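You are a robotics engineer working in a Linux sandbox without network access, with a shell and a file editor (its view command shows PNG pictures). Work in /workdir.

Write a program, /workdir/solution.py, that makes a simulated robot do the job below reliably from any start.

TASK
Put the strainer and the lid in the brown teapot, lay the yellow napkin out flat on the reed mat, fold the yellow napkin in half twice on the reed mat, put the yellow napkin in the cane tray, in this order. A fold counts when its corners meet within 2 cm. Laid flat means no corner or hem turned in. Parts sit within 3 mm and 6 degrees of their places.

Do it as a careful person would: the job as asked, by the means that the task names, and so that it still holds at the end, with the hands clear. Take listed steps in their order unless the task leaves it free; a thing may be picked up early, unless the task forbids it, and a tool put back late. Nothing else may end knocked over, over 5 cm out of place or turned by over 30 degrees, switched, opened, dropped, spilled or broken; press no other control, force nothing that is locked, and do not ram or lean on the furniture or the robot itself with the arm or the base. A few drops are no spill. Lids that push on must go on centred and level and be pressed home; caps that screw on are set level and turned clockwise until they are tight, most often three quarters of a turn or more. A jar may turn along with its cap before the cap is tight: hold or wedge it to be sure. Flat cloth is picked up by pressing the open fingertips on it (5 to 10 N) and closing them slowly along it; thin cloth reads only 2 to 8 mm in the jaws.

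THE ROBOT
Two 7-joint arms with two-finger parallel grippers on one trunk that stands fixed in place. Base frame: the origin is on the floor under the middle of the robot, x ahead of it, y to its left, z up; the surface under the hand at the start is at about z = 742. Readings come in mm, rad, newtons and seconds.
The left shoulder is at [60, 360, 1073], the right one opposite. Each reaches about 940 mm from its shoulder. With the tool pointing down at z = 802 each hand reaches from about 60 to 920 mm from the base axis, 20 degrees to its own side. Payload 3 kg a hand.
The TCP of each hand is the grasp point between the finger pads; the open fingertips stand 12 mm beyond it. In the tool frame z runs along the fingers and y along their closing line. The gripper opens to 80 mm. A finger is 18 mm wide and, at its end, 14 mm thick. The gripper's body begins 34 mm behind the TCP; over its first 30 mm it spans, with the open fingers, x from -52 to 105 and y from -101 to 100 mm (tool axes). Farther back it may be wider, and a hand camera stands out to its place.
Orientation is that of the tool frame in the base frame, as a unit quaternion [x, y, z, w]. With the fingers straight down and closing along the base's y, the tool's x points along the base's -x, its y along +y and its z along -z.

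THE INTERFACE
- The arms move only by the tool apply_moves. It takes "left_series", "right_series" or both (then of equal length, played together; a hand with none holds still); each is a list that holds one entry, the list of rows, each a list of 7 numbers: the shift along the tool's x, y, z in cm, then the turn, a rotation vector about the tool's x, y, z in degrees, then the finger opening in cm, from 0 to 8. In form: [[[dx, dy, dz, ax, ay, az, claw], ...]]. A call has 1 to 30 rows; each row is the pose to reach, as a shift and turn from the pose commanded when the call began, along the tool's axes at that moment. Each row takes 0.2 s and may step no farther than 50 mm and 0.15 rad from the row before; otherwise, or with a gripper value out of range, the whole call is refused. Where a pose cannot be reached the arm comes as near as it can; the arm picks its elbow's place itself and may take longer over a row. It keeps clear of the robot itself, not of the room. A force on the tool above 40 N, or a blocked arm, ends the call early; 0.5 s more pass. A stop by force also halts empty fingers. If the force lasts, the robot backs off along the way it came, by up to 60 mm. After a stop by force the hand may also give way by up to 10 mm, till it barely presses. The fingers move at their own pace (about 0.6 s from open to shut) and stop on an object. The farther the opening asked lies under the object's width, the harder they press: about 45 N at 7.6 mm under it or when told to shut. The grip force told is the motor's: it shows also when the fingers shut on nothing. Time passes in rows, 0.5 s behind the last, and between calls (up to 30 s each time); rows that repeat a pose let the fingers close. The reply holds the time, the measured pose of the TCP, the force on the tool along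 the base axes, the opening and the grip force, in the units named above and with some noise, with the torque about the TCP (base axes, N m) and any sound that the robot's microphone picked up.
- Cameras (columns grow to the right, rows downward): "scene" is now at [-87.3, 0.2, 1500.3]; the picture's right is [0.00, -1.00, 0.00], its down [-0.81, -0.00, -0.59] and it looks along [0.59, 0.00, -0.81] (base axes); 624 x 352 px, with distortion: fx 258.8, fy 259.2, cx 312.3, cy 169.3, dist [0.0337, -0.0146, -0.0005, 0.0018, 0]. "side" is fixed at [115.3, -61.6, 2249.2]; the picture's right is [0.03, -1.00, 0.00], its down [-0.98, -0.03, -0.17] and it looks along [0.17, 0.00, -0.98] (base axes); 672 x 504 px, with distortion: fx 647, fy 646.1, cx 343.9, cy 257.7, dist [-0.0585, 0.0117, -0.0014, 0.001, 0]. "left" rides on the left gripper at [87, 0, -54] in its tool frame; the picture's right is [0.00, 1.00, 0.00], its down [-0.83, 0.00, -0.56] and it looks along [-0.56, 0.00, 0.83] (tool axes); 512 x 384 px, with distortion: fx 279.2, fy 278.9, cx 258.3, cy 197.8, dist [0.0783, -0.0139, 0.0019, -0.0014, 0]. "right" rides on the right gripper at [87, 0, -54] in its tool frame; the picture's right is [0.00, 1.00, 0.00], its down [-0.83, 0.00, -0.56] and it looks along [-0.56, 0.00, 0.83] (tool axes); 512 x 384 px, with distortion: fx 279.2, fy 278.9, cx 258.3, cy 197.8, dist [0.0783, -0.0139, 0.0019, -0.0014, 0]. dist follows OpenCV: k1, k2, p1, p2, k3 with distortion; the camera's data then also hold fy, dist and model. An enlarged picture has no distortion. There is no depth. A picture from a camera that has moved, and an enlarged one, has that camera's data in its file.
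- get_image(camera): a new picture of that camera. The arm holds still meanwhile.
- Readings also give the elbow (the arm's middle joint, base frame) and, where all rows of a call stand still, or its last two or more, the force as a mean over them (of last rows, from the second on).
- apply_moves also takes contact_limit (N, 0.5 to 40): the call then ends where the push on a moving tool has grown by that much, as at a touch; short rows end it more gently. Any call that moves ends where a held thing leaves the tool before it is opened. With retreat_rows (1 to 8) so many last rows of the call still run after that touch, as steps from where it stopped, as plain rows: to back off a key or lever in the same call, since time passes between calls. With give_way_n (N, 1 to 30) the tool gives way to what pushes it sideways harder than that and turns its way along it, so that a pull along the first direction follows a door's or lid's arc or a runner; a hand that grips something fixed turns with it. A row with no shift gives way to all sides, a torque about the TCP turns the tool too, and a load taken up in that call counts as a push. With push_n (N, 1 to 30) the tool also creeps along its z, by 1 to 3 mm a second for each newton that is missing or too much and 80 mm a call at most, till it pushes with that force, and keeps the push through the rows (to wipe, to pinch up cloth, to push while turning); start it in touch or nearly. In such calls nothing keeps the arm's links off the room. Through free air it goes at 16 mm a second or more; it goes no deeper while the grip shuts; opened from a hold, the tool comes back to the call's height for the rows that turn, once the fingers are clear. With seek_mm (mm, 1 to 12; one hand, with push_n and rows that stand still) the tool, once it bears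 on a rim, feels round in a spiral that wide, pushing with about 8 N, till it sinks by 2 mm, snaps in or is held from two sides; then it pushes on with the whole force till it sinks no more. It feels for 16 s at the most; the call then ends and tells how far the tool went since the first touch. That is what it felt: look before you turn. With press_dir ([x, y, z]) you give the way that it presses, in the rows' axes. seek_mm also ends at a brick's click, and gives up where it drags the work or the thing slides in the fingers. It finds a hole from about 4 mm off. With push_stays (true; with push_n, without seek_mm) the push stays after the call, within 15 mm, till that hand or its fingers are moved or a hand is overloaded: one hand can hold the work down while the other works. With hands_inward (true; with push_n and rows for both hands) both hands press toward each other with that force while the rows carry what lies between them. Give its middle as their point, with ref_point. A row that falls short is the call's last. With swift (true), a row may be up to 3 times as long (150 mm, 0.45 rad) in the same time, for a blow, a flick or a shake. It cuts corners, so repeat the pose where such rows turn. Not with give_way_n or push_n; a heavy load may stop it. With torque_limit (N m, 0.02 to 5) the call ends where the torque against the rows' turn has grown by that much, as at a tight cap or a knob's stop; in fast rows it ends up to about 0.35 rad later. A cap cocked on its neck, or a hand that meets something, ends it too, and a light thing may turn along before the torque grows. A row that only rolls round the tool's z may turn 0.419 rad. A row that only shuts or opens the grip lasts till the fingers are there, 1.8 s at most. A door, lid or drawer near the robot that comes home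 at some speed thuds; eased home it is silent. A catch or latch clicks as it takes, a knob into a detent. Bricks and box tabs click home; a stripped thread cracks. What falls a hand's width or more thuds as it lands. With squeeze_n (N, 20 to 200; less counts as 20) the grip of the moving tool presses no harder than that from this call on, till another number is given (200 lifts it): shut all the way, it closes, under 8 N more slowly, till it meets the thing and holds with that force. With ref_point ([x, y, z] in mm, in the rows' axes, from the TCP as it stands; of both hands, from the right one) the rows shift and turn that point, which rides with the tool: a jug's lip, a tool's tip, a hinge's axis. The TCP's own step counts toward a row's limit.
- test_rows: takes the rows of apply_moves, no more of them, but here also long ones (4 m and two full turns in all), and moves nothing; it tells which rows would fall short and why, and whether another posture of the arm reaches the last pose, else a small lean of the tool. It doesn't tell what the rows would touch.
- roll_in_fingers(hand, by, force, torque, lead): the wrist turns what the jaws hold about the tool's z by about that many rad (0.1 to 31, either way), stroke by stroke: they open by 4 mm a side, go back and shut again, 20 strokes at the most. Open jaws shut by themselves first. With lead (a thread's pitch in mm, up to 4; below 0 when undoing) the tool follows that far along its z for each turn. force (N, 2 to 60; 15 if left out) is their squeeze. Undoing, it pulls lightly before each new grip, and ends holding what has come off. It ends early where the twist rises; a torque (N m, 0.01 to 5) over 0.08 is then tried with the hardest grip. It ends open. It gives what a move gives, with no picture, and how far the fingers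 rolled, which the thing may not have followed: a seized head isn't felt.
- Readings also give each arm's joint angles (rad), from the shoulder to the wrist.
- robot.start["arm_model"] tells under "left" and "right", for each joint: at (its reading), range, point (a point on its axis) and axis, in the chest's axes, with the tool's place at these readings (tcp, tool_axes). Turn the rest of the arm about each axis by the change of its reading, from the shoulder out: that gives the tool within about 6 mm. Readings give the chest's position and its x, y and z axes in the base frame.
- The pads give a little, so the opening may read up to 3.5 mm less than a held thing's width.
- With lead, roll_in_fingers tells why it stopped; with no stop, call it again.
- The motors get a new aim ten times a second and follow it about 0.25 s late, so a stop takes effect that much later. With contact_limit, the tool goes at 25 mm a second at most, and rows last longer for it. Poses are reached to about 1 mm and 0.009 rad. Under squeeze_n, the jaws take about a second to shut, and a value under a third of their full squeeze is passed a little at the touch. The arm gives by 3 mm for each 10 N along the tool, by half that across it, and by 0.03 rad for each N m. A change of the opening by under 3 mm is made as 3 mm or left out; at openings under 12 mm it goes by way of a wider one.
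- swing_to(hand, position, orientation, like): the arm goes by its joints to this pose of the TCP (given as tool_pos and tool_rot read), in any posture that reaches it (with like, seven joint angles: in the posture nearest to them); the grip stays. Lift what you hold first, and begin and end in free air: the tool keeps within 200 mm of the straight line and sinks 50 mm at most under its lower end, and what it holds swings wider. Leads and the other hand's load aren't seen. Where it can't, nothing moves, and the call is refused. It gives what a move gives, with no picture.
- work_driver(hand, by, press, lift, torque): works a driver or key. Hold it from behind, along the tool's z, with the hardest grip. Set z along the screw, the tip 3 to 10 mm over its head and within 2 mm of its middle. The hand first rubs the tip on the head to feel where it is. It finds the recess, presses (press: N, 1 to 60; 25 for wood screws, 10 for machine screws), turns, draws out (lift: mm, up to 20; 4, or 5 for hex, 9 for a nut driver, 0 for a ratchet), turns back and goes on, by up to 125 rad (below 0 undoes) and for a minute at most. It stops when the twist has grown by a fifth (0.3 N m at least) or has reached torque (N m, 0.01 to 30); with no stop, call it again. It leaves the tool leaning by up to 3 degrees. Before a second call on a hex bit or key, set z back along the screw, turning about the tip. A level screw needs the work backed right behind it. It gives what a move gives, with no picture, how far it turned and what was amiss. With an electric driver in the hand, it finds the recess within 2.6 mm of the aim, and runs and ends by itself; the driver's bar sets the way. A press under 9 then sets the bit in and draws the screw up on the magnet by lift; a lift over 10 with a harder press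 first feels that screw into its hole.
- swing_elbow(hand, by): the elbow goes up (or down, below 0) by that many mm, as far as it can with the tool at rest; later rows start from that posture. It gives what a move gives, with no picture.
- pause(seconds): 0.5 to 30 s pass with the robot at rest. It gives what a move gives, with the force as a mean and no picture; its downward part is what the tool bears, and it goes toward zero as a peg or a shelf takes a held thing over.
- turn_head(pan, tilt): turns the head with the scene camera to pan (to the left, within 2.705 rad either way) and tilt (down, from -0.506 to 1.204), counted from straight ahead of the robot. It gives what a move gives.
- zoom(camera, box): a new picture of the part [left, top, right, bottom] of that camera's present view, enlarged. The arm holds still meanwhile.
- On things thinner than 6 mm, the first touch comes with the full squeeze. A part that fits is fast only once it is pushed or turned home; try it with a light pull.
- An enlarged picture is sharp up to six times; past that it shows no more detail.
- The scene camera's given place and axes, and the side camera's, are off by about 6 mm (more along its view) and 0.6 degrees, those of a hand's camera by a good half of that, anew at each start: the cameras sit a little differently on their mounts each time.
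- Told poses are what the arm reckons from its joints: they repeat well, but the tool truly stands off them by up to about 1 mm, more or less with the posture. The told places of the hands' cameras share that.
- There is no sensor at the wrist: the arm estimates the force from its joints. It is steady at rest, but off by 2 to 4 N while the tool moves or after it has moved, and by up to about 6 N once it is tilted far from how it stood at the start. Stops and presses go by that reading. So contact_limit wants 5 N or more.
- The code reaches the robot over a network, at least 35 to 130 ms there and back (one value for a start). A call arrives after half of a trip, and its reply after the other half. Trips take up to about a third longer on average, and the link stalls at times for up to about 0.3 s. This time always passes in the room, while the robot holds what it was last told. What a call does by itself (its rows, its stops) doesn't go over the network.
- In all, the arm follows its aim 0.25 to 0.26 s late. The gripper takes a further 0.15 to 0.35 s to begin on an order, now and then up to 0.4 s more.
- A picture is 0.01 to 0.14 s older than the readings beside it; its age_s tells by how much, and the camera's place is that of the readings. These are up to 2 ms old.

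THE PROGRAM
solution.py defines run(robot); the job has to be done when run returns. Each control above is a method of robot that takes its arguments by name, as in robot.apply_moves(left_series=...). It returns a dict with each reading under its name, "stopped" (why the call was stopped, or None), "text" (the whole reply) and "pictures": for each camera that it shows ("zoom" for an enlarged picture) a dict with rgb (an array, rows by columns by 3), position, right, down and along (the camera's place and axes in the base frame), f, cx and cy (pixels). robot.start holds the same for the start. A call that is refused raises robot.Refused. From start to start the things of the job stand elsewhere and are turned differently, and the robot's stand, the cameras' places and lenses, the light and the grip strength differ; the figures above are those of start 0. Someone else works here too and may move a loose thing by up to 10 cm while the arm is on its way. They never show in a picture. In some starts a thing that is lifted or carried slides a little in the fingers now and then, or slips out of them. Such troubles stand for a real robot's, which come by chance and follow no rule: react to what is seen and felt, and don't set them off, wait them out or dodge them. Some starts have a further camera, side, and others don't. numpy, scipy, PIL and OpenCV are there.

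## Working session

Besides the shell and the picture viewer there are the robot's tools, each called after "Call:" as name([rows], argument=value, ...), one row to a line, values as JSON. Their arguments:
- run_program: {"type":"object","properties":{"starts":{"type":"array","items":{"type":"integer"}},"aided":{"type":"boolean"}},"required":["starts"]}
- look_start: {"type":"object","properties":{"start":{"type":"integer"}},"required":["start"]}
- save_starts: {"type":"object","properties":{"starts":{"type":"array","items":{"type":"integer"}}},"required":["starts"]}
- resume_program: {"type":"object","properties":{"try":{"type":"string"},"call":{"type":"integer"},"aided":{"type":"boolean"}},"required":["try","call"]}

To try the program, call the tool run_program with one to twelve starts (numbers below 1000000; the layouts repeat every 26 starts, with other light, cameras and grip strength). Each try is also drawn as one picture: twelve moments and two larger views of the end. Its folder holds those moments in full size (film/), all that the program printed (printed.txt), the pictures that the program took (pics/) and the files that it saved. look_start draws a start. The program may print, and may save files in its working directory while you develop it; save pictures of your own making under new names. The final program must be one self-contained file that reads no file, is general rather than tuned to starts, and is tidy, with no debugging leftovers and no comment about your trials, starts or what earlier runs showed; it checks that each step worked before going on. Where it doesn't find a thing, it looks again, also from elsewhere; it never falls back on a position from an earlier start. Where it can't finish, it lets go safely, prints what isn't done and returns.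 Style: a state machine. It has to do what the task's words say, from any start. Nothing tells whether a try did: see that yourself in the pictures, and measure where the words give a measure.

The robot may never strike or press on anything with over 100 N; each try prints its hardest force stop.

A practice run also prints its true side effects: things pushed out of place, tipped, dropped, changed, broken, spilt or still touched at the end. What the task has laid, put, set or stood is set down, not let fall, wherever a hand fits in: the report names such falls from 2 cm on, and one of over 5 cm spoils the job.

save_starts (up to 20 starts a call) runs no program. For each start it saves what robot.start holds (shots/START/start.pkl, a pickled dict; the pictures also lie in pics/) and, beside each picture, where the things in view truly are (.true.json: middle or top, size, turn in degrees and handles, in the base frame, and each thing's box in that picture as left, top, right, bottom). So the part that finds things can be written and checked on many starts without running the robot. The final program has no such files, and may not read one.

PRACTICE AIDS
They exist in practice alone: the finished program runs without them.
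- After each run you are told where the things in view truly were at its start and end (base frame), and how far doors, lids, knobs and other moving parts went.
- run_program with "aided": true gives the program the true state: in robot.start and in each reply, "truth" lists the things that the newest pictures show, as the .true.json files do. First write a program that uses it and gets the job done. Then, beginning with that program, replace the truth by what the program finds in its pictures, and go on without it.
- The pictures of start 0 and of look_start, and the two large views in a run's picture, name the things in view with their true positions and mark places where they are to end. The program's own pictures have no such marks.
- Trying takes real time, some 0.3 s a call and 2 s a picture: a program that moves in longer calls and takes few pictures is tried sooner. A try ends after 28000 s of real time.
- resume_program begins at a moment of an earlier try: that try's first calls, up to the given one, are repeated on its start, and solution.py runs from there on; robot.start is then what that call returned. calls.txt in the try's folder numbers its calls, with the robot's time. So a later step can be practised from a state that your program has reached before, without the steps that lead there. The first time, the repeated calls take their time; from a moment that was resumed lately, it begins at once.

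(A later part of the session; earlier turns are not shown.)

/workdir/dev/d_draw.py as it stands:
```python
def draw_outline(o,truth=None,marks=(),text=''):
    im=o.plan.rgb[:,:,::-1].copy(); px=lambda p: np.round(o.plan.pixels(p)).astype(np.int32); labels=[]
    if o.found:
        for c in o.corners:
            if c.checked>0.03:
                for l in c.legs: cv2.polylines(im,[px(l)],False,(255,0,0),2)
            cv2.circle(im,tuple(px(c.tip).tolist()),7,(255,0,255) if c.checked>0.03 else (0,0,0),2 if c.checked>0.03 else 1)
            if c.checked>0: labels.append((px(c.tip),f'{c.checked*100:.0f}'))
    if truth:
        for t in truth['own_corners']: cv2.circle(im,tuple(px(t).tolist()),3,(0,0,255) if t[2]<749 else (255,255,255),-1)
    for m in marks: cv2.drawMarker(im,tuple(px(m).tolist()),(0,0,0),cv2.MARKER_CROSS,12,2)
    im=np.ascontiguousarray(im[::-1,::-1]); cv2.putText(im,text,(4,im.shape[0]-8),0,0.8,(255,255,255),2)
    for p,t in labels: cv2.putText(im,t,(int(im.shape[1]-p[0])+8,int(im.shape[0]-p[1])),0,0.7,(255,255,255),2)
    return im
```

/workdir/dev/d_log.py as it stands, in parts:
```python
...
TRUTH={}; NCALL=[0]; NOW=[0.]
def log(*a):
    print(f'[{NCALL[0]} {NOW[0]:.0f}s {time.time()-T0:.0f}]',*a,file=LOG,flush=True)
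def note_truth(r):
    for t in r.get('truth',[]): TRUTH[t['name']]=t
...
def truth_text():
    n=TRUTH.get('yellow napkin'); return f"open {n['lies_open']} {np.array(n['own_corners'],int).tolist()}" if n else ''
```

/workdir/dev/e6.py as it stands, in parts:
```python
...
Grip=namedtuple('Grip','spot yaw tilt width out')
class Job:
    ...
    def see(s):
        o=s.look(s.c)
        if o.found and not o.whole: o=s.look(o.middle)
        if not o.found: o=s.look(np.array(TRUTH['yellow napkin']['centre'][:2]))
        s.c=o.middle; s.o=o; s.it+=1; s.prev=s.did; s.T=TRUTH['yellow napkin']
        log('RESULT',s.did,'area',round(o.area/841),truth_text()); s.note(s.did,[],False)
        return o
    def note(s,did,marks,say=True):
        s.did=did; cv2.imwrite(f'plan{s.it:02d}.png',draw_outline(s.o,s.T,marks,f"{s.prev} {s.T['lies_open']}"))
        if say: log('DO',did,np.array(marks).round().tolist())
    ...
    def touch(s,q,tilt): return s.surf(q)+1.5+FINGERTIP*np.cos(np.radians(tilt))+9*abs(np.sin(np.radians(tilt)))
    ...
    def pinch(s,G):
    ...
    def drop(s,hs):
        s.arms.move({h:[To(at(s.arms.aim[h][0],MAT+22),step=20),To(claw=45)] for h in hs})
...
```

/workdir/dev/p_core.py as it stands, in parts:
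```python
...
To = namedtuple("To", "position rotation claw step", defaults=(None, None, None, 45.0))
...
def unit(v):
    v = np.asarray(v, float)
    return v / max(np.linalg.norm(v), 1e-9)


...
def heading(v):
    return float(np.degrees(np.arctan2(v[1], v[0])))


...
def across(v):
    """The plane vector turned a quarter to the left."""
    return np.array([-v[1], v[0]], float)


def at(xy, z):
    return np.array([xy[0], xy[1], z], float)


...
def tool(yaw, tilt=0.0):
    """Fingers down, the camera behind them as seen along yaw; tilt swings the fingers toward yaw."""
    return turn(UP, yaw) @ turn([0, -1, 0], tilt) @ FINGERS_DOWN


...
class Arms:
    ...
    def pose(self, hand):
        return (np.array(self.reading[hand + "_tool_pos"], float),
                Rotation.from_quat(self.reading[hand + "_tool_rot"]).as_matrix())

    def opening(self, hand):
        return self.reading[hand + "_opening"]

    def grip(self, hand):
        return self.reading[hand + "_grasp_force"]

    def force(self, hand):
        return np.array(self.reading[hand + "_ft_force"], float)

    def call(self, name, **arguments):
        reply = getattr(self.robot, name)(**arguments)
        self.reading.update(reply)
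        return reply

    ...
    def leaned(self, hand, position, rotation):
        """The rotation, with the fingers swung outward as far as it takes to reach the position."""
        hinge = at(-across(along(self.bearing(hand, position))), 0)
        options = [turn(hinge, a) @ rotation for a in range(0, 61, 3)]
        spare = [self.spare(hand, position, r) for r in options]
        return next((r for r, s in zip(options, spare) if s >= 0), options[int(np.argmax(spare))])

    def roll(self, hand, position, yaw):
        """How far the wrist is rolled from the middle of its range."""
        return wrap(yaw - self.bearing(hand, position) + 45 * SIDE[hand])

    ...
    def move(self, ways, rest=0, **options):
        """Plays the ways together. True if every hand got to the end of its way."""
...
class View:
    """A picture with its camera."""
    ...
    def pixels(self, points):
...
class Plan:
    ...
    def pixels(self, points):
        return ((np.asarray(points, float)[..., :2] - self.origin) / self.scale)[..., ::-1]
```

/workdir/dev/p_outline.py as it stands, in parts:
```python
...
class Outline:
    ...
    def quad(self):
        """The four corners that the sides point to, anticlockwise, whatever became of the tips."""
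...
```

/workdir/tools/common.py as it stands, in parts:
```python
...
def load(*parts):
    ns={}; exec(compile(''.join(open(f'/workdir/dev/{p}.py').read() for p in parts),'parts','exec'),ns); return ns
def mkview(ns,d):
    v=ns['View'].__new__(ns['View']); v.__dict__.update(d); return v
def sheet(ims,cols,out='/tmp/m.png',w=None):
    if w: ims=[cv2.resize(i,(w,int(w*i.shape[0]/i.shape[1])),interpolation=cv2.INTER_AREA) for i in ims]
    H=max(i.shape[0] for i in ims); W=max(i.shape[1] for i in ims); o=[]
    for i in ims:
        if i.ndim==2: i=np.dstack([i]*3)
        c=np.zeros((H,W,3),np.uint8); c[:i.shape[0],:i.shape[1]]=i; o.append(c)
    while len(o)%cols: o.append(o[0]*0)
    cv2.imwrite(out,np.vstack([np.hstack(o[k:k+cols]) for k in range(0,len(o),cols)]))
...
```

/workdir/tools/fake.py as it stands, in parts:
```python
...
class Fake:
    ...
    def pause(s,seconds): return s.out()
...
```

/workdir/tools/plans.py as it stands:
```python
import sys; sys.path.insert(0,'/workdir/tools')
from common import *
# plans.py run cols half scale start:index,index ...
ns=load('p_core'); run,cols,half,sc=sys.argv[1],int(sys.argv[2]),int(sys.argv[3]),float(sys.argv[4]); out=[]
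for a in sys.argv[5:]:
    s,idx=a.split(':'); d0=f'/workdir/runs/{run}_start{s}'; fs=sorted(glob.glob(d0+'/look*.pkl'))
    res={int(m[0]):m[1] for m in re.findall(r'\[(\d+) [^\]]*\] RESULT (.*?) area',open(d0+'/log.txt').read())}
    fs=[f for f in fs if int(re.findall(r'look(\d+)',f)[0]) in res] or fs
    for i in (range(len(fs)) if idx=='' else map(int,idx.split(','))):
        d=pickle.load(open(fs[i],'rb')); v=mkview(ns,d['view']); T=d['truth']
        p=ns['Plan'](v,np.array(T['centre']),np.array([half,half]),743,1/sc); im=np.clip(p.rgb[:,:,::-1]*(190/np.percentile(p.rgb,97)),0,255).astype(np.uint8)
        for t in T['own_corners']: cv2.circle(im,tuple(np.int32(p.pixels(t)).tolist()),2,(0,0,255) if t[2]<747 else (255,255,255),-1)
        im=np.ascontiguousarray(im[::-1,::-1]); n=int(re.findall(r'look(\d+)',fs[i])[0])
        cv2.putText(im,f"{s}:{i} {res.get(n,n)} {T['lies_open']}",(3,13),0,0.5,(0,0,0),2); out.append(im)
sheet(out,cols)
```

View /tmp/m.png

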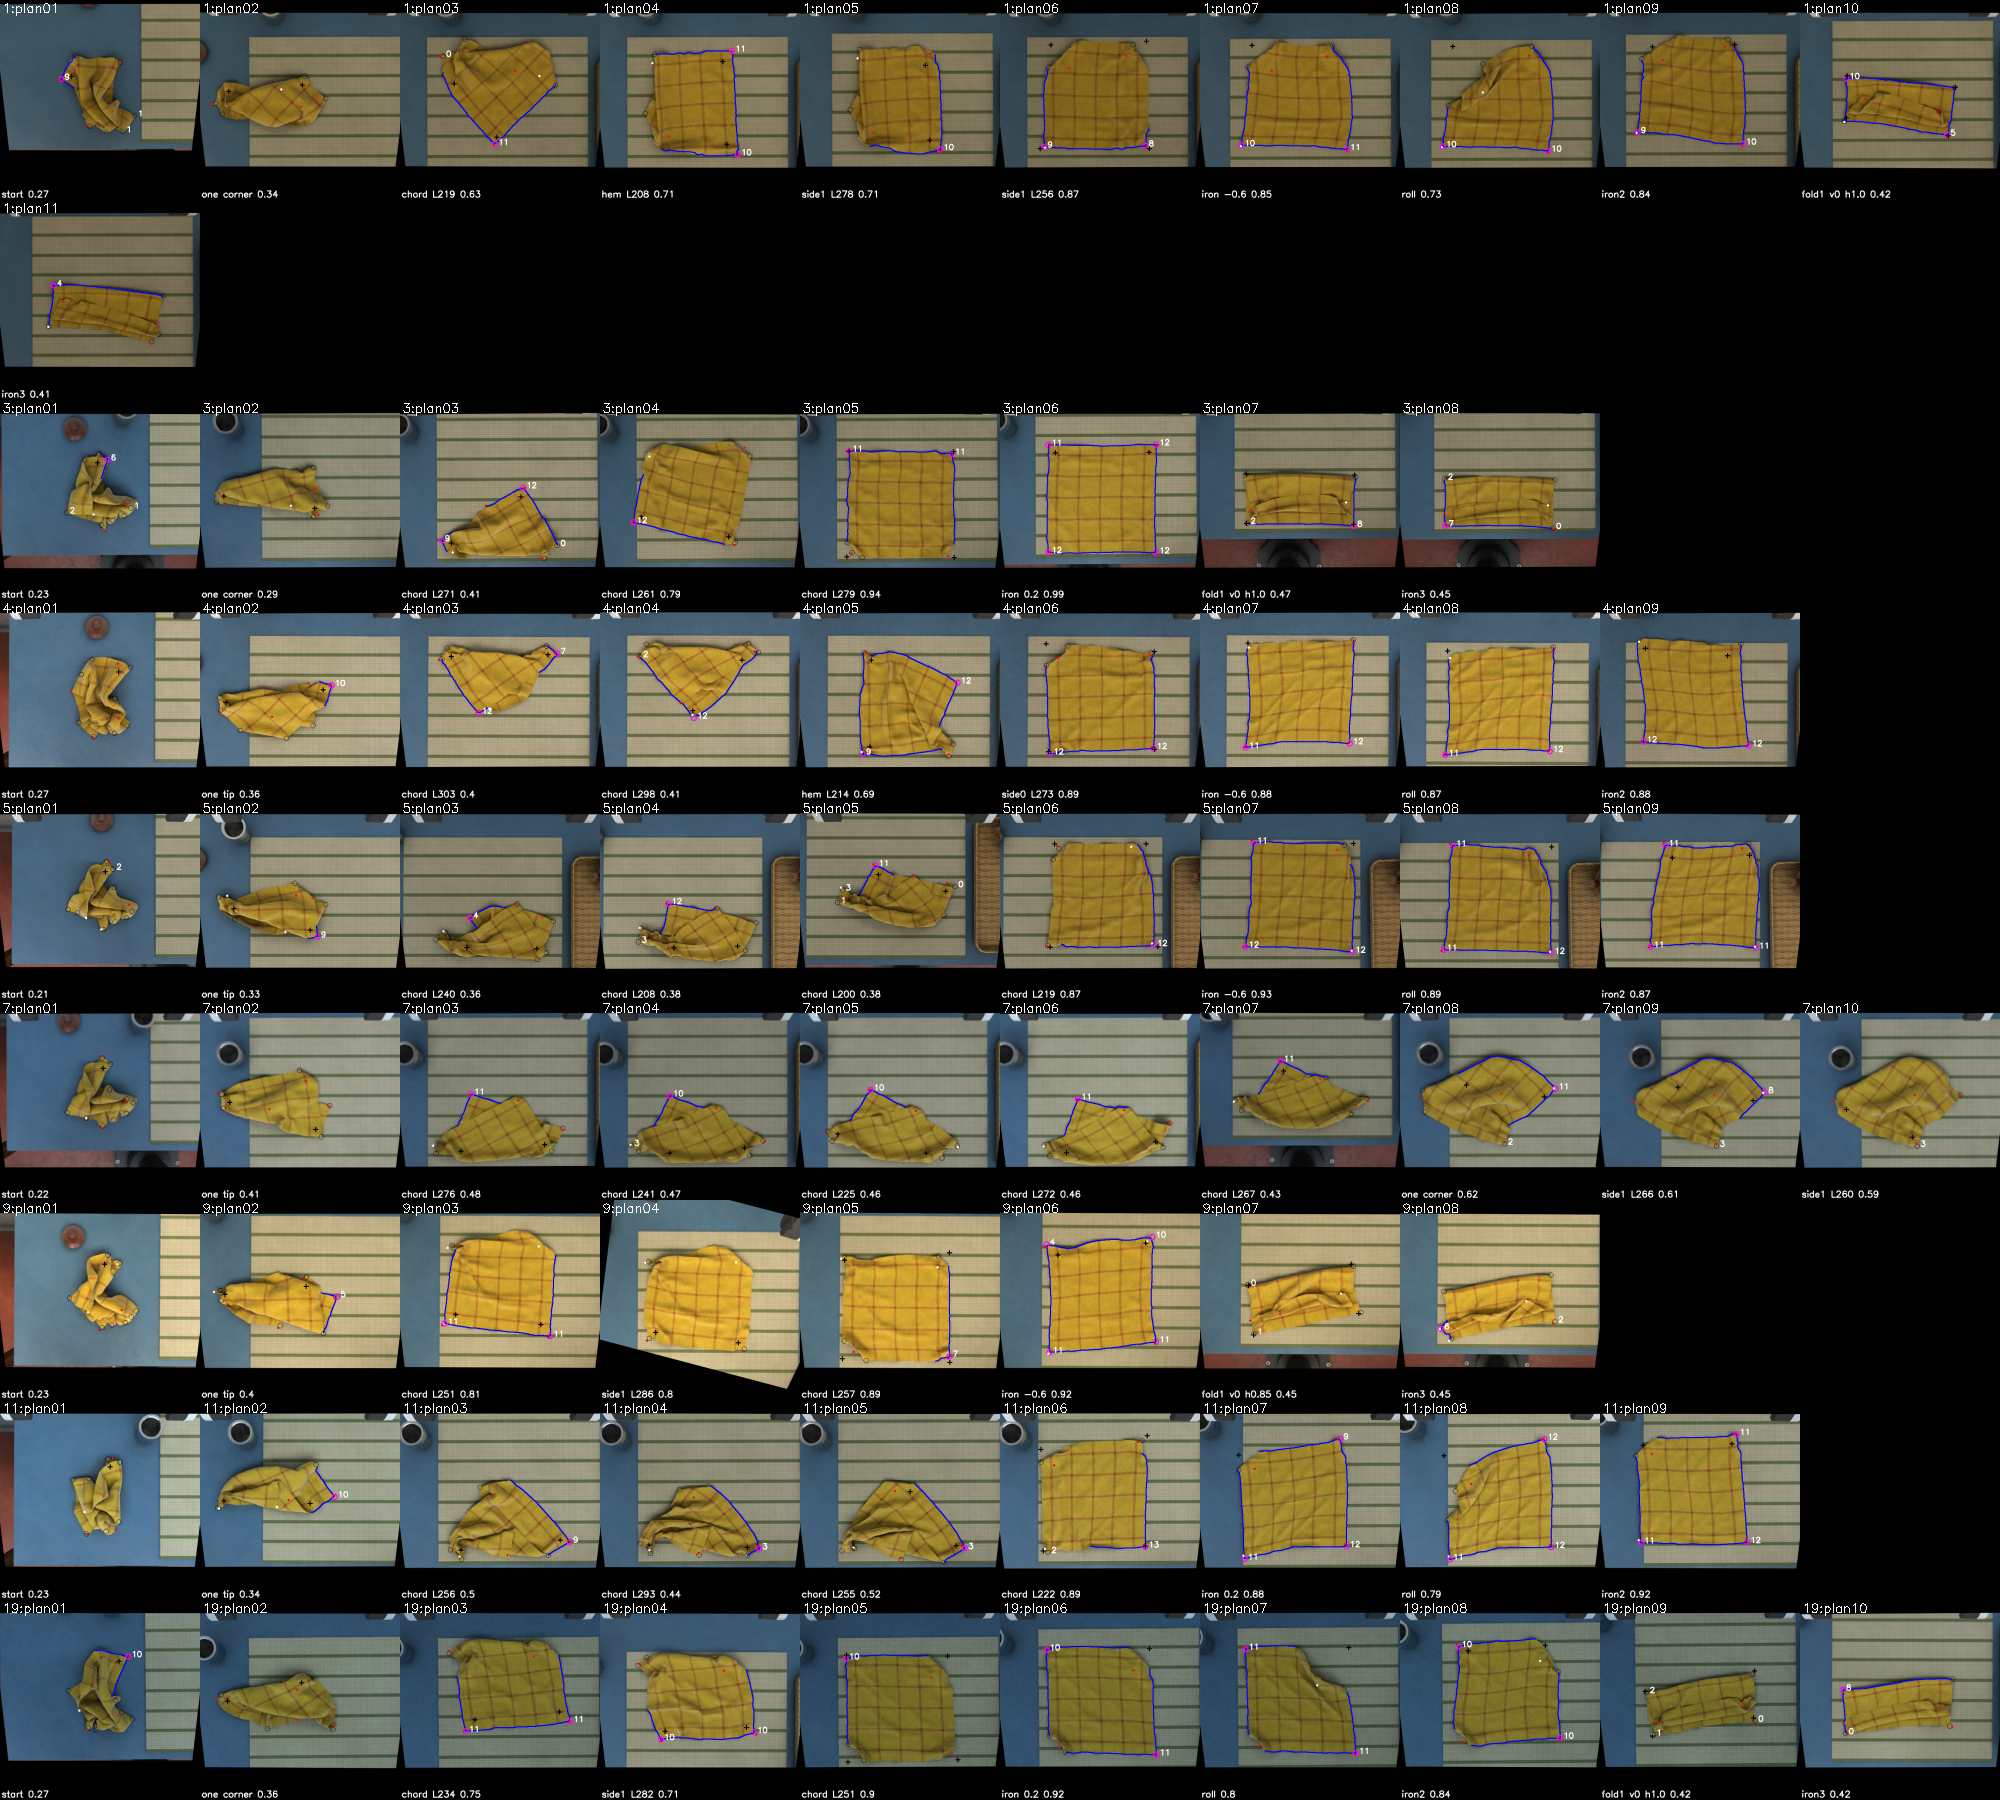

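```bash
cd /workdir; cat tools/common.py; python tools/plans.py 009 4 175 1.4 3:4,5,6,7 9:4,5,6,7 19:4,5,8,9
```

```text
import sys, glob, pickle, numpy as np, cv2, re
def load(*parts):
    ns={}; exec(compile(''.join(open(f'/workdir/dev/{p}.py').read() for p in parts),'parts','exec'),ns); return ns
def mkview(ns,d):
    v=ns['View'].__new__(ns['View']); v.__dict__.update(d); return v
def sheet(ims,cols,out='/tmp/m.png',w=None):
    if w: ims=[cv2.resize(i,(w,int(w*i.shape[0]/i.shape[1])),interpolation=cv2.INTER_AREA) for i in ims]
    H=max(i.shape[0] for i in ims); W=max(i.shape[1] for i in ims); o=[]
    for i in ims:
        if i.ndim==2: i=np.dstack([i]*3)
        c=np.zeros((H,W,3),np.uint8); c[:i.shape[0],:i.shape[1]]=i; o.append(c)
    while len(o)%cols: o.append(o[0]*0)
    cv2.imwrite(out,np.vstack([np.hstack(o[k:k+cols]) for k in range(0,len(o),cols)]))
np.set_printoptions(precision=2, suppress=True, linewidth=200)
```

View /tmp/m.png

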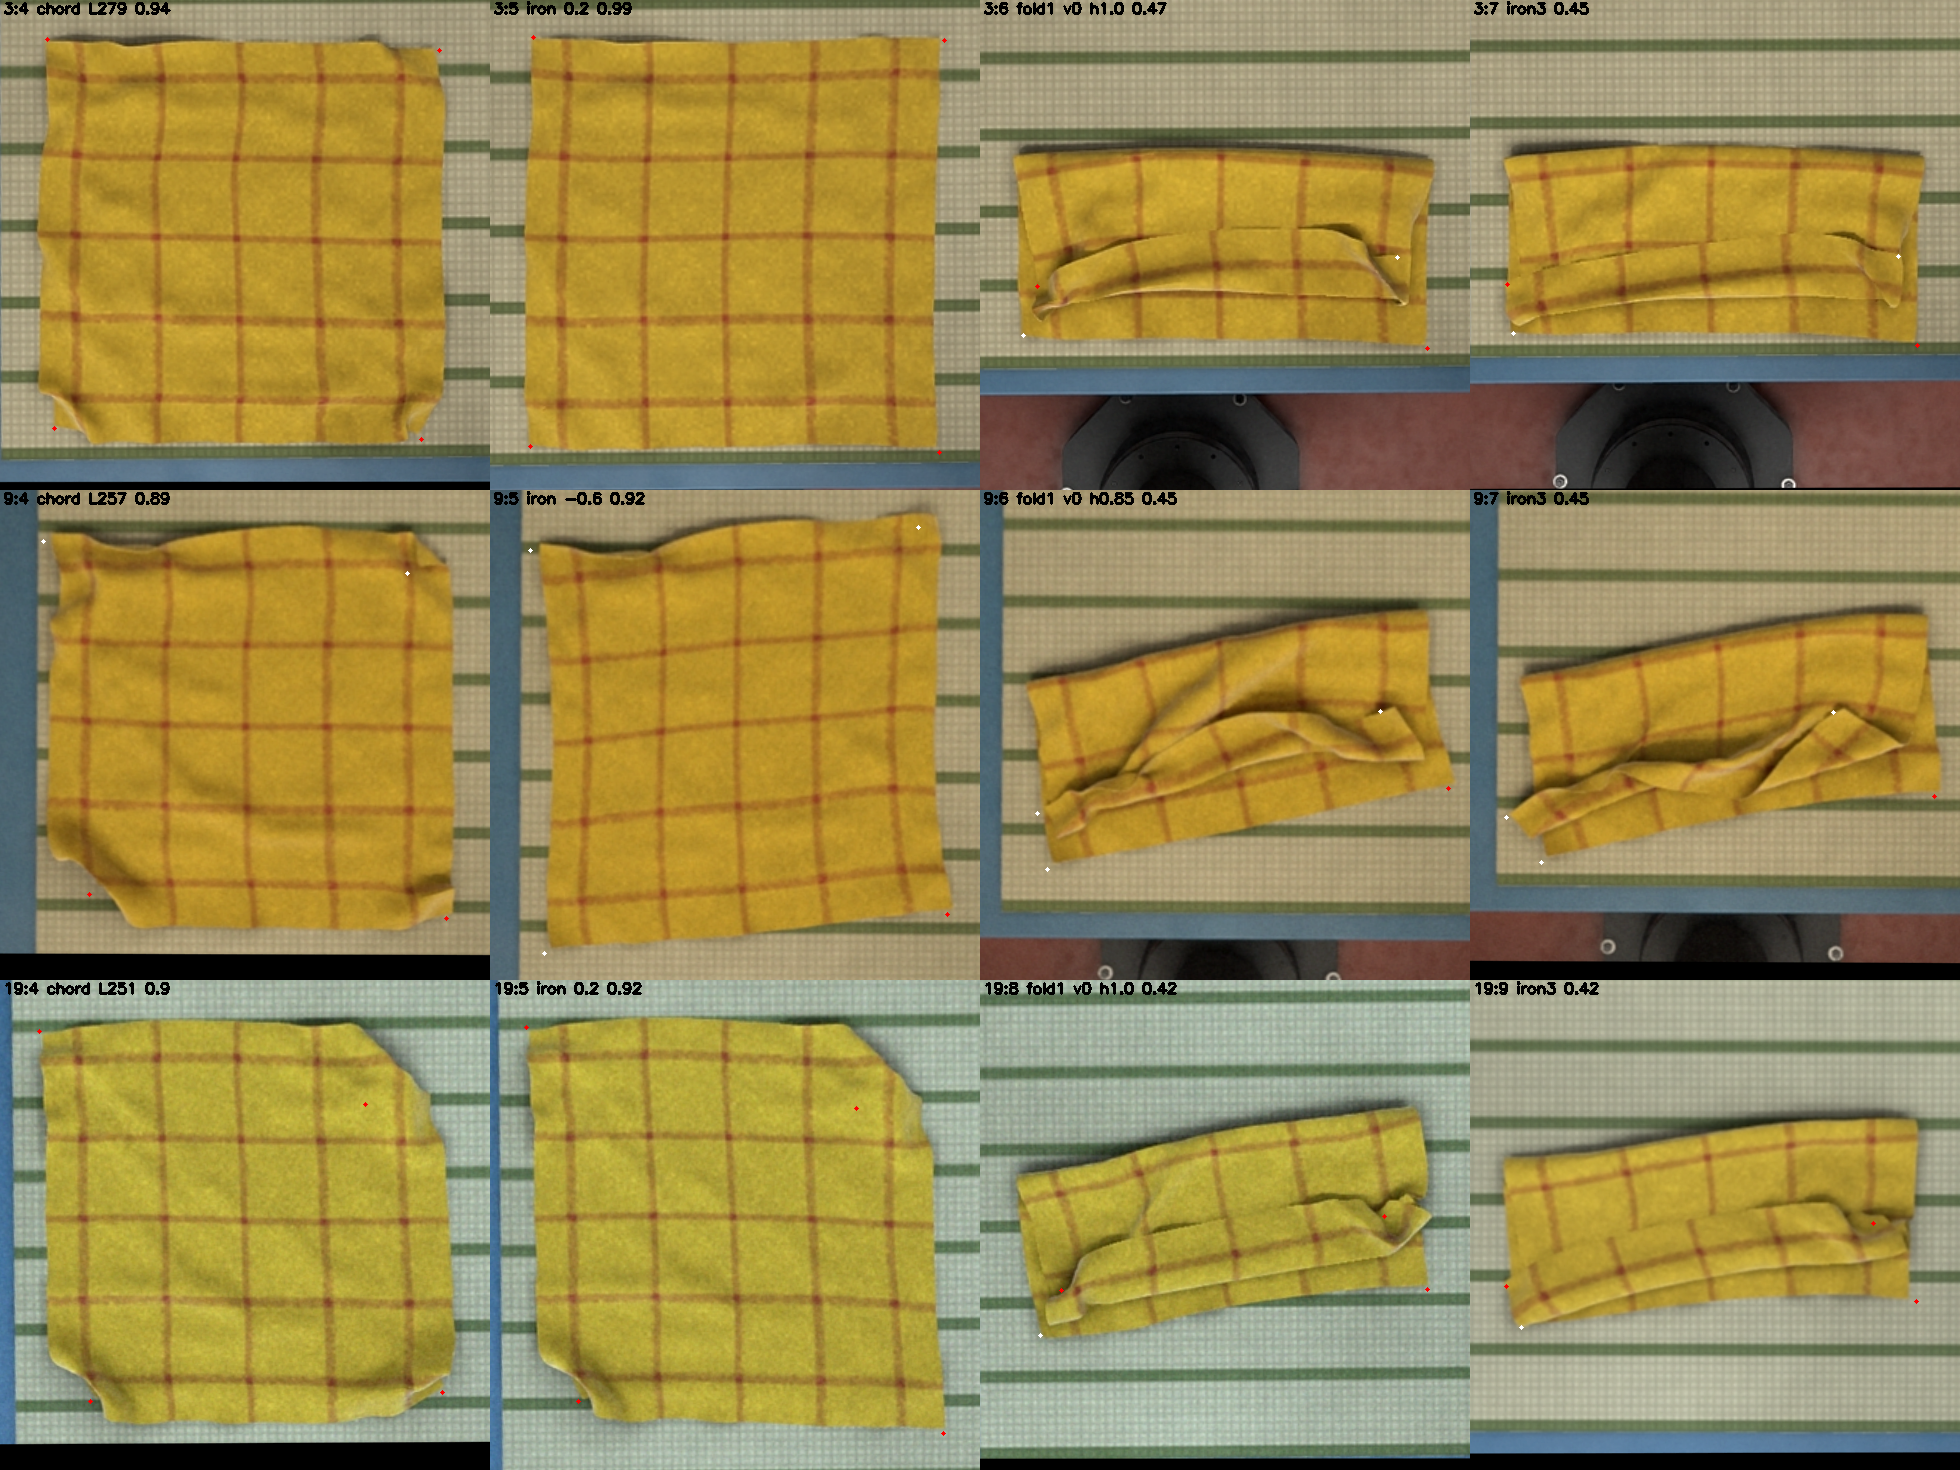

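```bash
cd /workdir; grep -l swift dev/*.py; cat dev/e4.py | head -30; ls runs/009_start3; sed -n 58,68p runs/009_start3/calls.txt | cut -c1-200; sed -n 42,54p runs/009_start19/calls.txt | cut -c1-200; for s in 4 5 11; do echo == $s; grep -E 'RESULT|gaps' runs/009_start$s/log.txt | cut -c1-170|tail -7; done
```

```text
MAT=742.
def snap(arms,tag,P):
    v=View(arms.call('get_image',camera='left')['pictures']['left']); u=v.pixels(P); r=55*v.focal[0]/((P-v.position)@v.axes[2])
    box=np.array([u[0]-r*4/3,u[1]-r,u[0]+r*4/3,u[1]+r]); box=np.clip(box,0,[512,384,512,384])
    z=arms.call('zoom',camera='left',box=[int(x) for x in box])['pictures']['zoom']['rgb']
    cv2.imwrite(f'snap{NCALL[0]:03d}_{tag}.png',z[:,:,::-1]); state(arms,tag,['right'])
def run(robot):
    note_truth(robot.start); arms=Arms(robot)
    arms.move({'right':[(at([450,-450],1000),tool(45),40)],'left':[(at([380,150],900),tool(-90,25),80),(at([372,30],800),tool(-90,25),80)]})
    snap(arms,'stand',at([372,-80],750)); arms.call('pause',seconds=2); snap(arms,'stand2',at([372,-80],750))
    q=np.array([628.,-81.]); P=at(q,755)
    # pinch on the far hem at its corner, closing along x; the left camera looks along the hem
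    arms.move({'left':[(at([380,100],900),),(at([635,90],900),),(at([635,70],800),tool(-90,25))],'right':[(at([500,-300],900),),(at(q,830),tool(90)),(at(q,758),)]})
    snap(arms,'pre',P)
    arms.move({'right':[(at(q,753),)]},step=3); snap(arms,'down',P)
    arms.move({'right':[(None,None,20)]}); snap(arms,'half',P)
    arms.move({'right':[(None,None,0)]}); snap(arms,'shut',P)
    arms.move({'right':[(at(q,785),)]}); snap(arms,'up',P)
    arms.move({'right':[(at(q,759),)]}); snap(arms,'back',P)
    arms.move({'right':[(None,None,40)]}); snap(arms,'open',P)
    arms.move({'right':[(at(q,820),)]}); snap(arms,'clear',P)
    arms.move({'right':[(at(q+[-15,0],757),None,40),(at(q+[55,0],757),),(at(q+[55,0],820),)]},step=20); snap(arms,'swept',P)
    arms.call('pause',seconds=2); snap(arms,'later',P)
calls.txt
film
film.png
log.txt
look002.pkl
look013.pkl
look024.pkl
look035.pkl
look046.pkl
look064.pkl
look076.pkl
look086.pkl
pics
plan01.png
plan02.png
plan03.png
plan04.png
plan05.png
plan06.png
plan07.png
plan08.png
printed.txt
solution.py
58 129.7 s apply_moves
59 133.5 s apply_moves
60 134.7 s apply_moves
61 137.7 s apply_moves
62 139.1 s apply_moves
63 143.9 s apply_moves
64 144.0 s zoom
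65 144.2 s test_rows
66 147.7 s apply_moves
67 148.7 s apply_moves
68 151.3 s apply_moves
42 90.4 s apply_moves
43 95.4 s apply_moves
44 95.5 s zoom
45 101.2 s apply_moves
46 102.4 s apply_moves
47 105.9 s apply_moves
48 109.6 s apply_moves
49 113.0 s apply_moves
50 114.6 s apply_moves
51 117.6 s apply_moves
52 121.7 s apply_moves
53 121.8 s zoom
54 125.6 s apply_moves
== 4
[48 98s 376] RESULT hem L214 area 71 open 0.69 [[412, -132, 743], [419, 103, 758], [688, 91, 743], [608, -152, 743]]
[61 125s 506] RESULT side0 L273 area 93 open 0.89 [[419, 137, 751], [673, 115, 743], [680, -139, 743], [432, -141, 743]]
[61 125s 506] gaps [ 6.5  6.3 48.2  3.4] sides [286.6 264.1 292.1 291.1]
[80 172s 635] RESULT iron -0.6 area 90 open 0.88 [[431, 147, 746], [700, 135, 751], [712, -146, 743], [442, -134, 743]]
[80 172s 635] gaps [ 2.6  3.  11.   9.5] sides [267.  270.3 288.7 270.3]
[86 187s 661] RESULT roll area 90 open 0.87 [[431, 147, 745], [693, 131, 749], [712, -146, 743], [442, -135, 743]]
[92 204s 704] RESULT iron2 area 90 open 0.88 [[465, 152, 745], [736, 159, 749], [719, -114, 743], [455, -134, 743]]
== 5
[48 116s 542] RESULT chord L200 area 36 open 0.38 [[500, -88, 743], [522, 3, 743], [488, 198, 752], [551, 110, 744]]
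[59 138s 646] RESULT chord L219 area 87 open 0.87 [[703, -55, 750], [442, -111, 757], [435, 172, 743], [706, 146, 743]]
[59 138s 646] gaps [13.6 20.3 17.4  6.2] sides [291.1 279.2 247.8 279. ]
[78 183s 753] RESULT iron -0.6 area 93 open 0.93 [[702, -77, 746], [429, -116, 753], [439, 176, 743], [727, 154, 744]]
[78 183s 753] gaps [ 3.3 22.7  3.7  3.8] sides [285.9 289.  271.2 278.3]
[84 196s 790] RESULT roll area 89 open 0.89 [[697, -59, 745], [435, -117, 753], [438, 176, 743], [727, 153, 744]]
[90 210s 818] RESULT iron2 area 87 open 0.87 [[712, -90, 744], [446, -125, 753], [445, 161, 743], [726, 122, 744]]
== 11
[46 102s 387] RESULT chord L255 area 53 open 0.52 [[442, -237, 743], [589, -57, 743], [436, 55, 755], [408, -72, 744]]
[58 126s 479] RESULT chord L222 area 93 open 0.89 [[721, -173, 743], [658, 53, 744], [432, 78, 757], [442, -189, 743]]
[58 126s 479] gaps [ 1.5 23.6 28.3  7. ] sides [275.7 298.2 288.6 273.8]
[76 170s 606] RESULT iron 0.2 area 92 open 0.88 [[740, -160, 743], [658, 65, 743], [423, 95, 749], [454, -179, 743]]
[76 170s 606] gaps [ 2.5 16.9 27.7  1.8] sides [278.3 277.4 293.7 268.7]
[82 183s 644] RESULT roll area 82 open 0.79 [[740, -159, 743], [619, 34, 743], [423, 95, 749], [454, -179, 743]]
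[88 196s 678] RESULT iron2 area 95 open 0.92 [[748, -152, 743], [693, 75, 743], [460, 110, 750], [460, -180, 743]]
```

```bash
cd /workdir/dev; sed '/^def run(robot)/,$d' e6.py > d_job.py; cat > d_resume.py <<'EOF'
def resumed(robot):
    try: st=pickle.load(open(f'/workdir/shots/{START}/start.pkl','rb'))
    except Exception as e: log('no shots',e); raise
    note_truth(robot.start); r=robot.pause(seconds=0.5); note_truth(r)
    for k in ('arm_model','chest position'): r.setdefault(k,st[k])
    r['pictures']=st['pictures']
    for f in __import__('glob').glob(f'/workdir/shots/{START}/pics/*.true.json'):
        d=json.load(open(f))
        for t in (d if isinstance(d,list) else d.get('things',d)): TRUTH.setdefault(t['name'],t)
    class R:
        start=r; Refused=robot.Refused
        def __getattr__(s,n): return getattr(robot,n)
    return R()
def which():
    L=open('/workdir/dev/queue.txt').read().split('\n'); open('/workdir/dev/queue.txt','w').write('\n'.join(L[1:])); log('EXP',L[0]); return L[0]
def snap(arms,tag,P,r=230,cam='scene'):
    if not hasattr(arms,'sv'): arms.sv=View(arms.call('get_image',camera='scene')['pictures']['scene'])
    v=arms.sv; u=v.pixels(P); r=r*v.focal[0]/((P-v.position)@v.axes[2])
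    box=np.clip([u[0]-r,u[1]-r*.75,u[0]+r,u[1]+r*.75],0,[*v.size,*v.size])
    z=arms.call('zoom',camera=cam,box=[int(x) for x in box])['pictures']['zoom']['rgb']
    cv2.imwrite(f'snap{NCALL[0]:03d}_{tag}.png',z[:,:,::-1]); log(tag,truth_text())
EOF
cat > x1.py <<'EOF'
def midfold(j,G,d,end,half,slope,hang=12):
    arms=j.arms
    if not j.pinch(G): j.drop(list(G)); return
    m=np.mean([g.spot for g in G.values()],0); off={h:g.spot-m for h,g in G.items()}
    x0=end-d*slope
    def way(pts,step): return {h:[To(at(p+off[h],z),arms.leaned(h,at(p+off[h],z),tool(G[h].yaw,0)),step=step) for p,z in pts] for h in G}
    arms.move(way([(m,MAT+half+hang+12),(x0,MAT+half+hang+12)],30),rest=1); snap(arms,'hang',at(x0,820))
    arms.move(way([(x0+d*slope*.35,MAT+half-18),(x0+d*slope*.7,MAT+half*.5),(end-d*15,MAT+28)],35))
    arms.move(way([(end,MAT+19)],8)); snap(arms,'laid',at(end,760))
    arms.move({h:[To(claw=24)] for h in G})
def run(robot):
    j=Job(resumed(robot)); j.layers=0; a=eval(which()); arms=j.arms
    o=j.see(); Q=o.quad(); Q=np.roll(Q,-int(np.argmin(Q@[1,1])),0)   # near right, far right, far left, near left
    l,r=(Q[2]+Q[3])/2,(Q[0]+Q[1])/2; u=unit(l-r); hd=heading(u); d=-across(u)*a['dir']
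    G={'left':Grip(l-u*a['inset'],hd+180,0,44,np.zeros(2)),'right':Grip(r+u*a['inset'],hd,0,44,np.zeros(2))}
    j.note('mid1',[g.spot for g in G.values()]); m=(l+r)/2
    midfold(j,G,d,m+d*72,145,a['slope']); j.c=m; o=j.see()
    Q=o.quad(); Q=np.roll(Q,-int(np.argmin(Q@[1,1])),0); m=Q.mean(0); u=unit(Q[2]+Q[3]-Q[0]-Q[1])
    G={'right':Grip(m,heading(u)-90,0,44,np.zeros(2))}; j.note('mid2',[m])
    arms.move({'left':[To(at([520,450],1000),tool(0))]})
    midfold(j,G,-u,m-u*72,145,a['slope']); j.c=m; o=j.see()
EOF
cat > ../tools/b.sh <<'EOF'
#!/bin/bash
cd /workdir/dev; cat p_core.py p_outline.py d_log.py d_draw.py d_job.py d_resume.py $1 > ../solution.py
EOF
chmod +x ../tools/b.sh; ../tools/b.sh x1.py
printf "dict(dir=1,inset=24,slope=240)\ndict(dir=-1,inset=50,slope=240)\n" > queue.txt; cp queue.txt /tmp/q; cd ..; python tools/fake.py 3 '/workdir/runs/009_start3/look064.pkl'; tail -3 /tmp/fake_start3/log.txt; cp /tmp/q dev/queue.txt
```

```text
[26 35s 0] hang open 0.23 [[446, 222, 744], [519, 162, 741], [651, 236, 741], [490, 254, 777]]
[29 39s 0] laid open 0.23 [[446, 222, 744], [519, 162, 741], [651, 236, 741], [490, 254, 777]]
[32 42s 0] RESULT mid2 area 100 open 0.23 [[446, 222, 744], [519, 162, 741], [651, 236, 741], [490, 254, 777]]
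```

Call:
resume_program(try="009_start3", call=63, aided=true)

```text
start 3: the program ran to its end; ended at 188 s after 31 calls; force stops 0; side effects: none; picture: runs/010_start3/film.png
truly, at the start (base frame, mm): teapot strainer middle [745.0, 172.0, 768.0], turned 36.0 degrees; brown teapot lid middle [713.0, 301.0, 756.0], turned 14.0 degrees; yellow napkin middle [530.0, 237.0, 762.0], its own corners [[446.0, 222.0, 744.0], [519.0, 162.0, 741.0], [651.0, 236.0, 741.0], [490.0, 254.0, 777.0]], 23% lying open; reed mat top [615.0, -120.0, 742.0], turned 0.0 degrees; tea tray top [597.0, -470.0, 745.0], turned -90.0 degrees; brown teapot middle [720.0, -470.0, 785.0], turned -90.0 degrees; cane tray middle [597.0, -470.0, 751.0], turned -90.0 degrees
truly, at the end (base frame, mm): teapot strainer middle [746.0, 174.0, 768.0], turned 37.0 degrees; brown teapot lid middle [713.0, 301.0, 756.0], turned 14.0 degrees; yellow napkin middle [566.0, -55.0, 753.0], its own corners [[499.0, -16.0, 743.0], [558.0, -51.0, 743.0], [568.0, 64.0, 748.0], [492.0, -17.0, 748.0]], 29% lying open; reed mat top [615.0, -120.0, 742.0], turned 0.0 degrees; tea tray top [597.0, -470.0, 745.0], turned -90.0 degrees
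```

```bash
cd /workdir; cat > tools/ex.py <<'EOF'
import sys; sys.path.insert(0,'/workdir/tools')
from common import *
# ex.py cols size dir...   looks (as plans) and snaps of the runs, in order
ns=load('p_core'); cols,w=int(sys.argv[1]),int(sys.argv[2]); out=[]
for d0 in sys.argv[3:]:
    d0,_,skip=d0.partition(':'); d0=glob.glob(f'/workdir/runs/{d0}*')[0]; txt=open(d0+'/log.txt').read()
    res={int(m[0]):m[1] for m in re.findall(r'\[(\d+) [^\]]*\] RESULT (.*?) area',txt)}
    fs=sorted(glob.glob(d0+'/look*.pkl')+glob.glob(d0+'/snap*.png'),key=lambda f:int(re.findall(r'(?:look|snap)(\d+)',f)[0]))
    for f in fs[int(skip or 0):]:
        n=int(re.findall(r'(?:look|snap)(\d+)',f)[0])
        if f.endswith('png'):
            im=cv2.imread(f); h=im.shape[0]; x=(im.shape[1]-h)//2; im=cv2.resize(im[:,x:x+h],(w,w),interpolation=cv2.INTER_AREA); t=f.split('_')[-1][:-4]
        else:
            d=pickle.load(open(f,'rb')); v=mkview(ns,d['view']); T=d['truth']; half=175
            p=ns['Plan'](v,np.array(T['centre']),np.array([half,half]),743,2*half/w); im=np.clip(p.rgb[:,:,::-1]*(190/np.percentile(p.rgb,97)),0,255).astype(np.uint8)
            for t in T['own_corners']: cv2.circle(im,tuple(np.int32(p.pixels(t)).tolist()),2,(0,0,255) if t[2]<747 else (255,255,255),-1)
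            im=np.ascontiguousarray(im[::-1,::-1])[:w,:w]; t=f"{res.get(n,n)} {T['lies_open']}"
        im=np.ascontiguousarray(im); cv2.putText(im,d0.split('/')[-1].replace('_start',':')+' '+t,(3,13),0,0.45,(0,0,0),2); out.append(im)
sheet(out,cols)
EOF
cut -c1-200 runs/010_start3/log.txt; python tools/ex.py 4 400 010
```

```text
[0 0s 426] EXP dict(dir=1,inset=24,slope=240)
[2 146s 428] RESULT start area 100 open 0.99 [[407, -226, 744], [701, -230, 745], [703, 64, 743], [411, 66, 745]]
[2 146s 428] DO mid1 [[554.0, 44.0], [557.0, -199.0]]
[7 156s 466] PINCH took 4.0 [(-0.5, 6.3), (0.2, 5.0)] [(1.7, 38.6), (1.7, 39.5)]
[10 159s 487] hang open 0.08 [[388, -227, 762], [389, -228, 763], [388, 65, 764], [388, 61, 765]]
[13 163s 506] laid open 0.49 [[494, -226, 745], [497, -228, 743], [500, 69, 743], [496, 65, 746]]
[16 168s 518] RESULT mid1 area 51 open 0.5 [[494, -226, 745], [497, -228, 743], [500, 69, 743], [495, 65, 746]]
[16 168s 518] DO mid2 [[567.0, -77.0]]
[22 177s 539] PINCH took 3.4 [(0.3, 7.5)] [(1.7, 37.5)]
[24 180s 552] hang open 0.16 [[510, 91, 753], [559, -26, 743], [549, 69, 746], [513, 108, 755]]
[27 184s 569] laid open 0.29 [[500, -16, 743], [558, -51, 743], [568, 64, 748], [493, -17, 749]]
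[30 188s 579] RESULT mid2 area 29 open 0.29 [[499, -16, 743], [558, -51, 743], [568, 64, 748], [492, -17, 748]]
```

View /tmp/m.png

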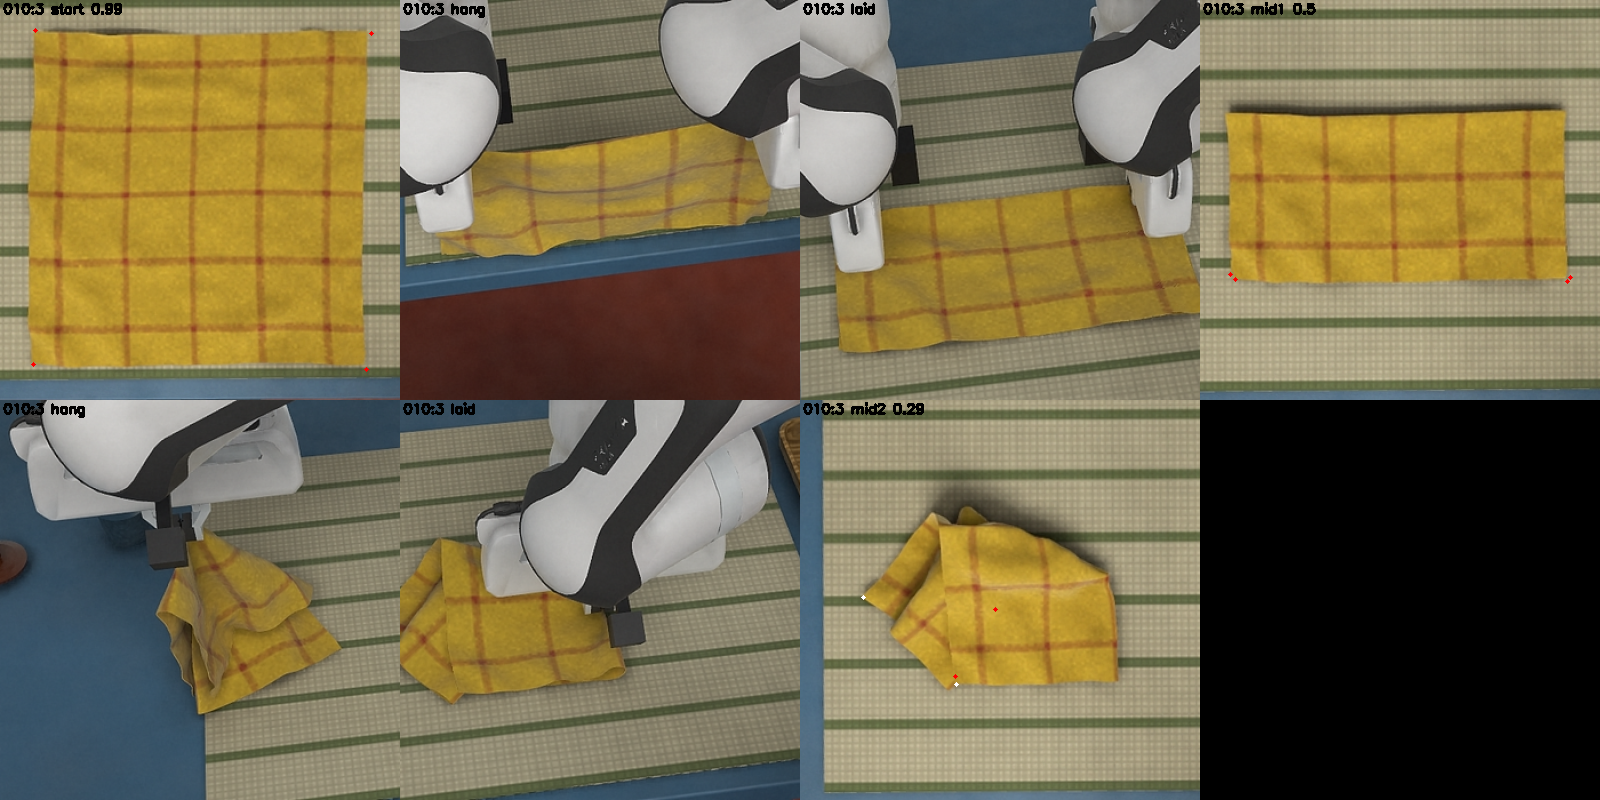

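```bash
cd /workdir/dev; sed -n 76,82p ../runs/010_start3/calls.txt; cat > x2.py <<'EOF'
def probe(j,h,q,yaw,w,mode,F,tilt=0,layers=2):
    arms=j.arms; z=j.touch(q,tilt)+1.5*(layers-1); R=tool(yaw,tilt); t=NOW[0]
    arms.move({h:[To(at(q,z+30),R,w),To(at(q,z+3),step=14)]})
    f0=arms.force(h)[2]
    if mode=='pos':
        arms.move({h:[To(at(q,z-F*.3),step=3)]}); f1=arms.force(h)[2]; z1=arms.pose(h)[0][2]
        arms.move({h:[To(claw=0),To()]})
    elif mode=='slow':
        arms.move({h:[To(at(q,z-F*.3),step=3)]}); f1=arms.force(h)[2]; z1=arms.pose(h)[0][2]
        arms.move({h:[To(claw=c) for c in np.linspace(w,0,int(w/4)+1)[1:]]})
    else:
        arms.move({h:[To(),To(),To(),To(),To()]+[To(claw=c) for c in np.linspace(w,0,int(w/5)+1)[1:]]+[To(),To()]},push_n=F); f1=arms.force(h)[2]; z1=arms.pose(h)[0][2]
    a=(arms.opening(h),arms.grip(h),arms.force(h)[2])
    arms.move({h:[To(at(q,z+22),claw=0,step=8)]},rest=2)
    log('PROBE',q.round(),yaw,w,mode,F,'f0',f0,'f1',f1,'dz',round(z1-z,1),a,'->',arms.opening(h),arms.grip(h),f'{NOW[0]-t:.1f}s',truth_text())
    v=View(arms.call('get_image',camera=h)['pictures'][h]); u=v.pixels(at(q,z))
    im=arms.call('zoom',camera=h,box=[int(u[0]-130),int(u[1]-110),int(u[0]+130),min(384,int(u[1]+85))])['pictures']['zoom']['rgb']; cv2.imwrite(f'snap{NCALL[0]:03d}_{mode}{F}w{w}o{arms.opening(h)}.png',im[:,:,::-1])
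    arms.move({h:[To(at(q,z-0.5),step=8),To(claw=min(80,w+8)),To(),To(),To(at(q,z+30))]})
def run(robot):
    j=Job(resumed(robot)); j.layers=0; a=eval(which()); arms=j.arms
    C=np.array(TRUTH['yellow napkin']['own_corners'])[:,:2]; r,l=C[:2].mean(0),C[2:].mean(0)
    arms.move({'left':[To(at([520,450],1000),tool(0))],'right':[To(at([520,-100],900),tool(0))]})
    for f,inset,yaw,w,mode,F in a:
        C=np.array(TRUTH['yellow napkin']['own_corners'])[:,:2]; r,l=C[:2].mean(0),C[2:].mean(0)
        probe(j,'right',r+(l-r)*f+[inset,0],yaw,w,mode,F)
    j.c=(r+l)/2+[70,0]; j.see()
EOF
../tools/b.sh x2.py
printf "[(.5,135,0,44,'pos',6),(.5,14,0,44,'slow',6),(.25,14,0,44,'push',9),(.75,14,0,70,'pos',6),(.5,14,0,70,'push',15)]\n" > queue.txt
```

```text
76 162.6 s apply_moves
77 162.7 s zoom
78 163.9 s apply_moves
79 167.9 s apply_moves
80 168.0 s zoom
81 169.8 s apply_moves
82 172.4 s apply_moves
```

Call:
resume_program(try="010_start3", call=79, aided=true)

```text
start 3: the program ran to its end; ended at 254 s after 37 calls; force stops 0; side effects: none; picture: runs/011_start3/film.png
truly, at the start (base frame, mm): teapot strainer middle [745.0, 172.0, 768.0], turned 36.0 degrees; brown teapot lid middle [713.0, 301.0, 756.0], turned 14.0 degrees; yellow napkin middle [530.0, 237.0, 762.0], its own corners [[446.0, 222.0, 744.0], [519.0, 162.0, 741.0], [651.0, 236.0, 741.0], [490.0, 254.0, 777.0]], 23% lying open; reed mat top [615.0, -120.0, 742.0], turned 0.0 degrees; tea tray top [597.0, -470.0, 745.0], turned -90.0 degrees; brown teapot middle [720.0, -470.0, 785.0], turned -90.0 degrees; cane tray middle [597.0, -470.0, 751.0], turned -90.0 degrees
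truly, at the end (base frame, mm): teapot strainer middle [746.0, 174.0, 768.0], turned 37.0 degrees; brown teapot lid middle [713.0, 301.0, 756.0], turned 14.0 degrees; yellow napkin middle [559.0, -79.0, 745.0], its own corners [[481.0, -208.0, 744.0], [486.0, -215.0, 743.0], [485.0, 52.0, 745.0], [486.0, 46.0, 752.0]], 48% lying open; reed mat top [615.0, -120.0, 742.0], turned 0.0 degrees; tea tray top [597.0, -470.0, 745.0], turned -90.0 degrees
```

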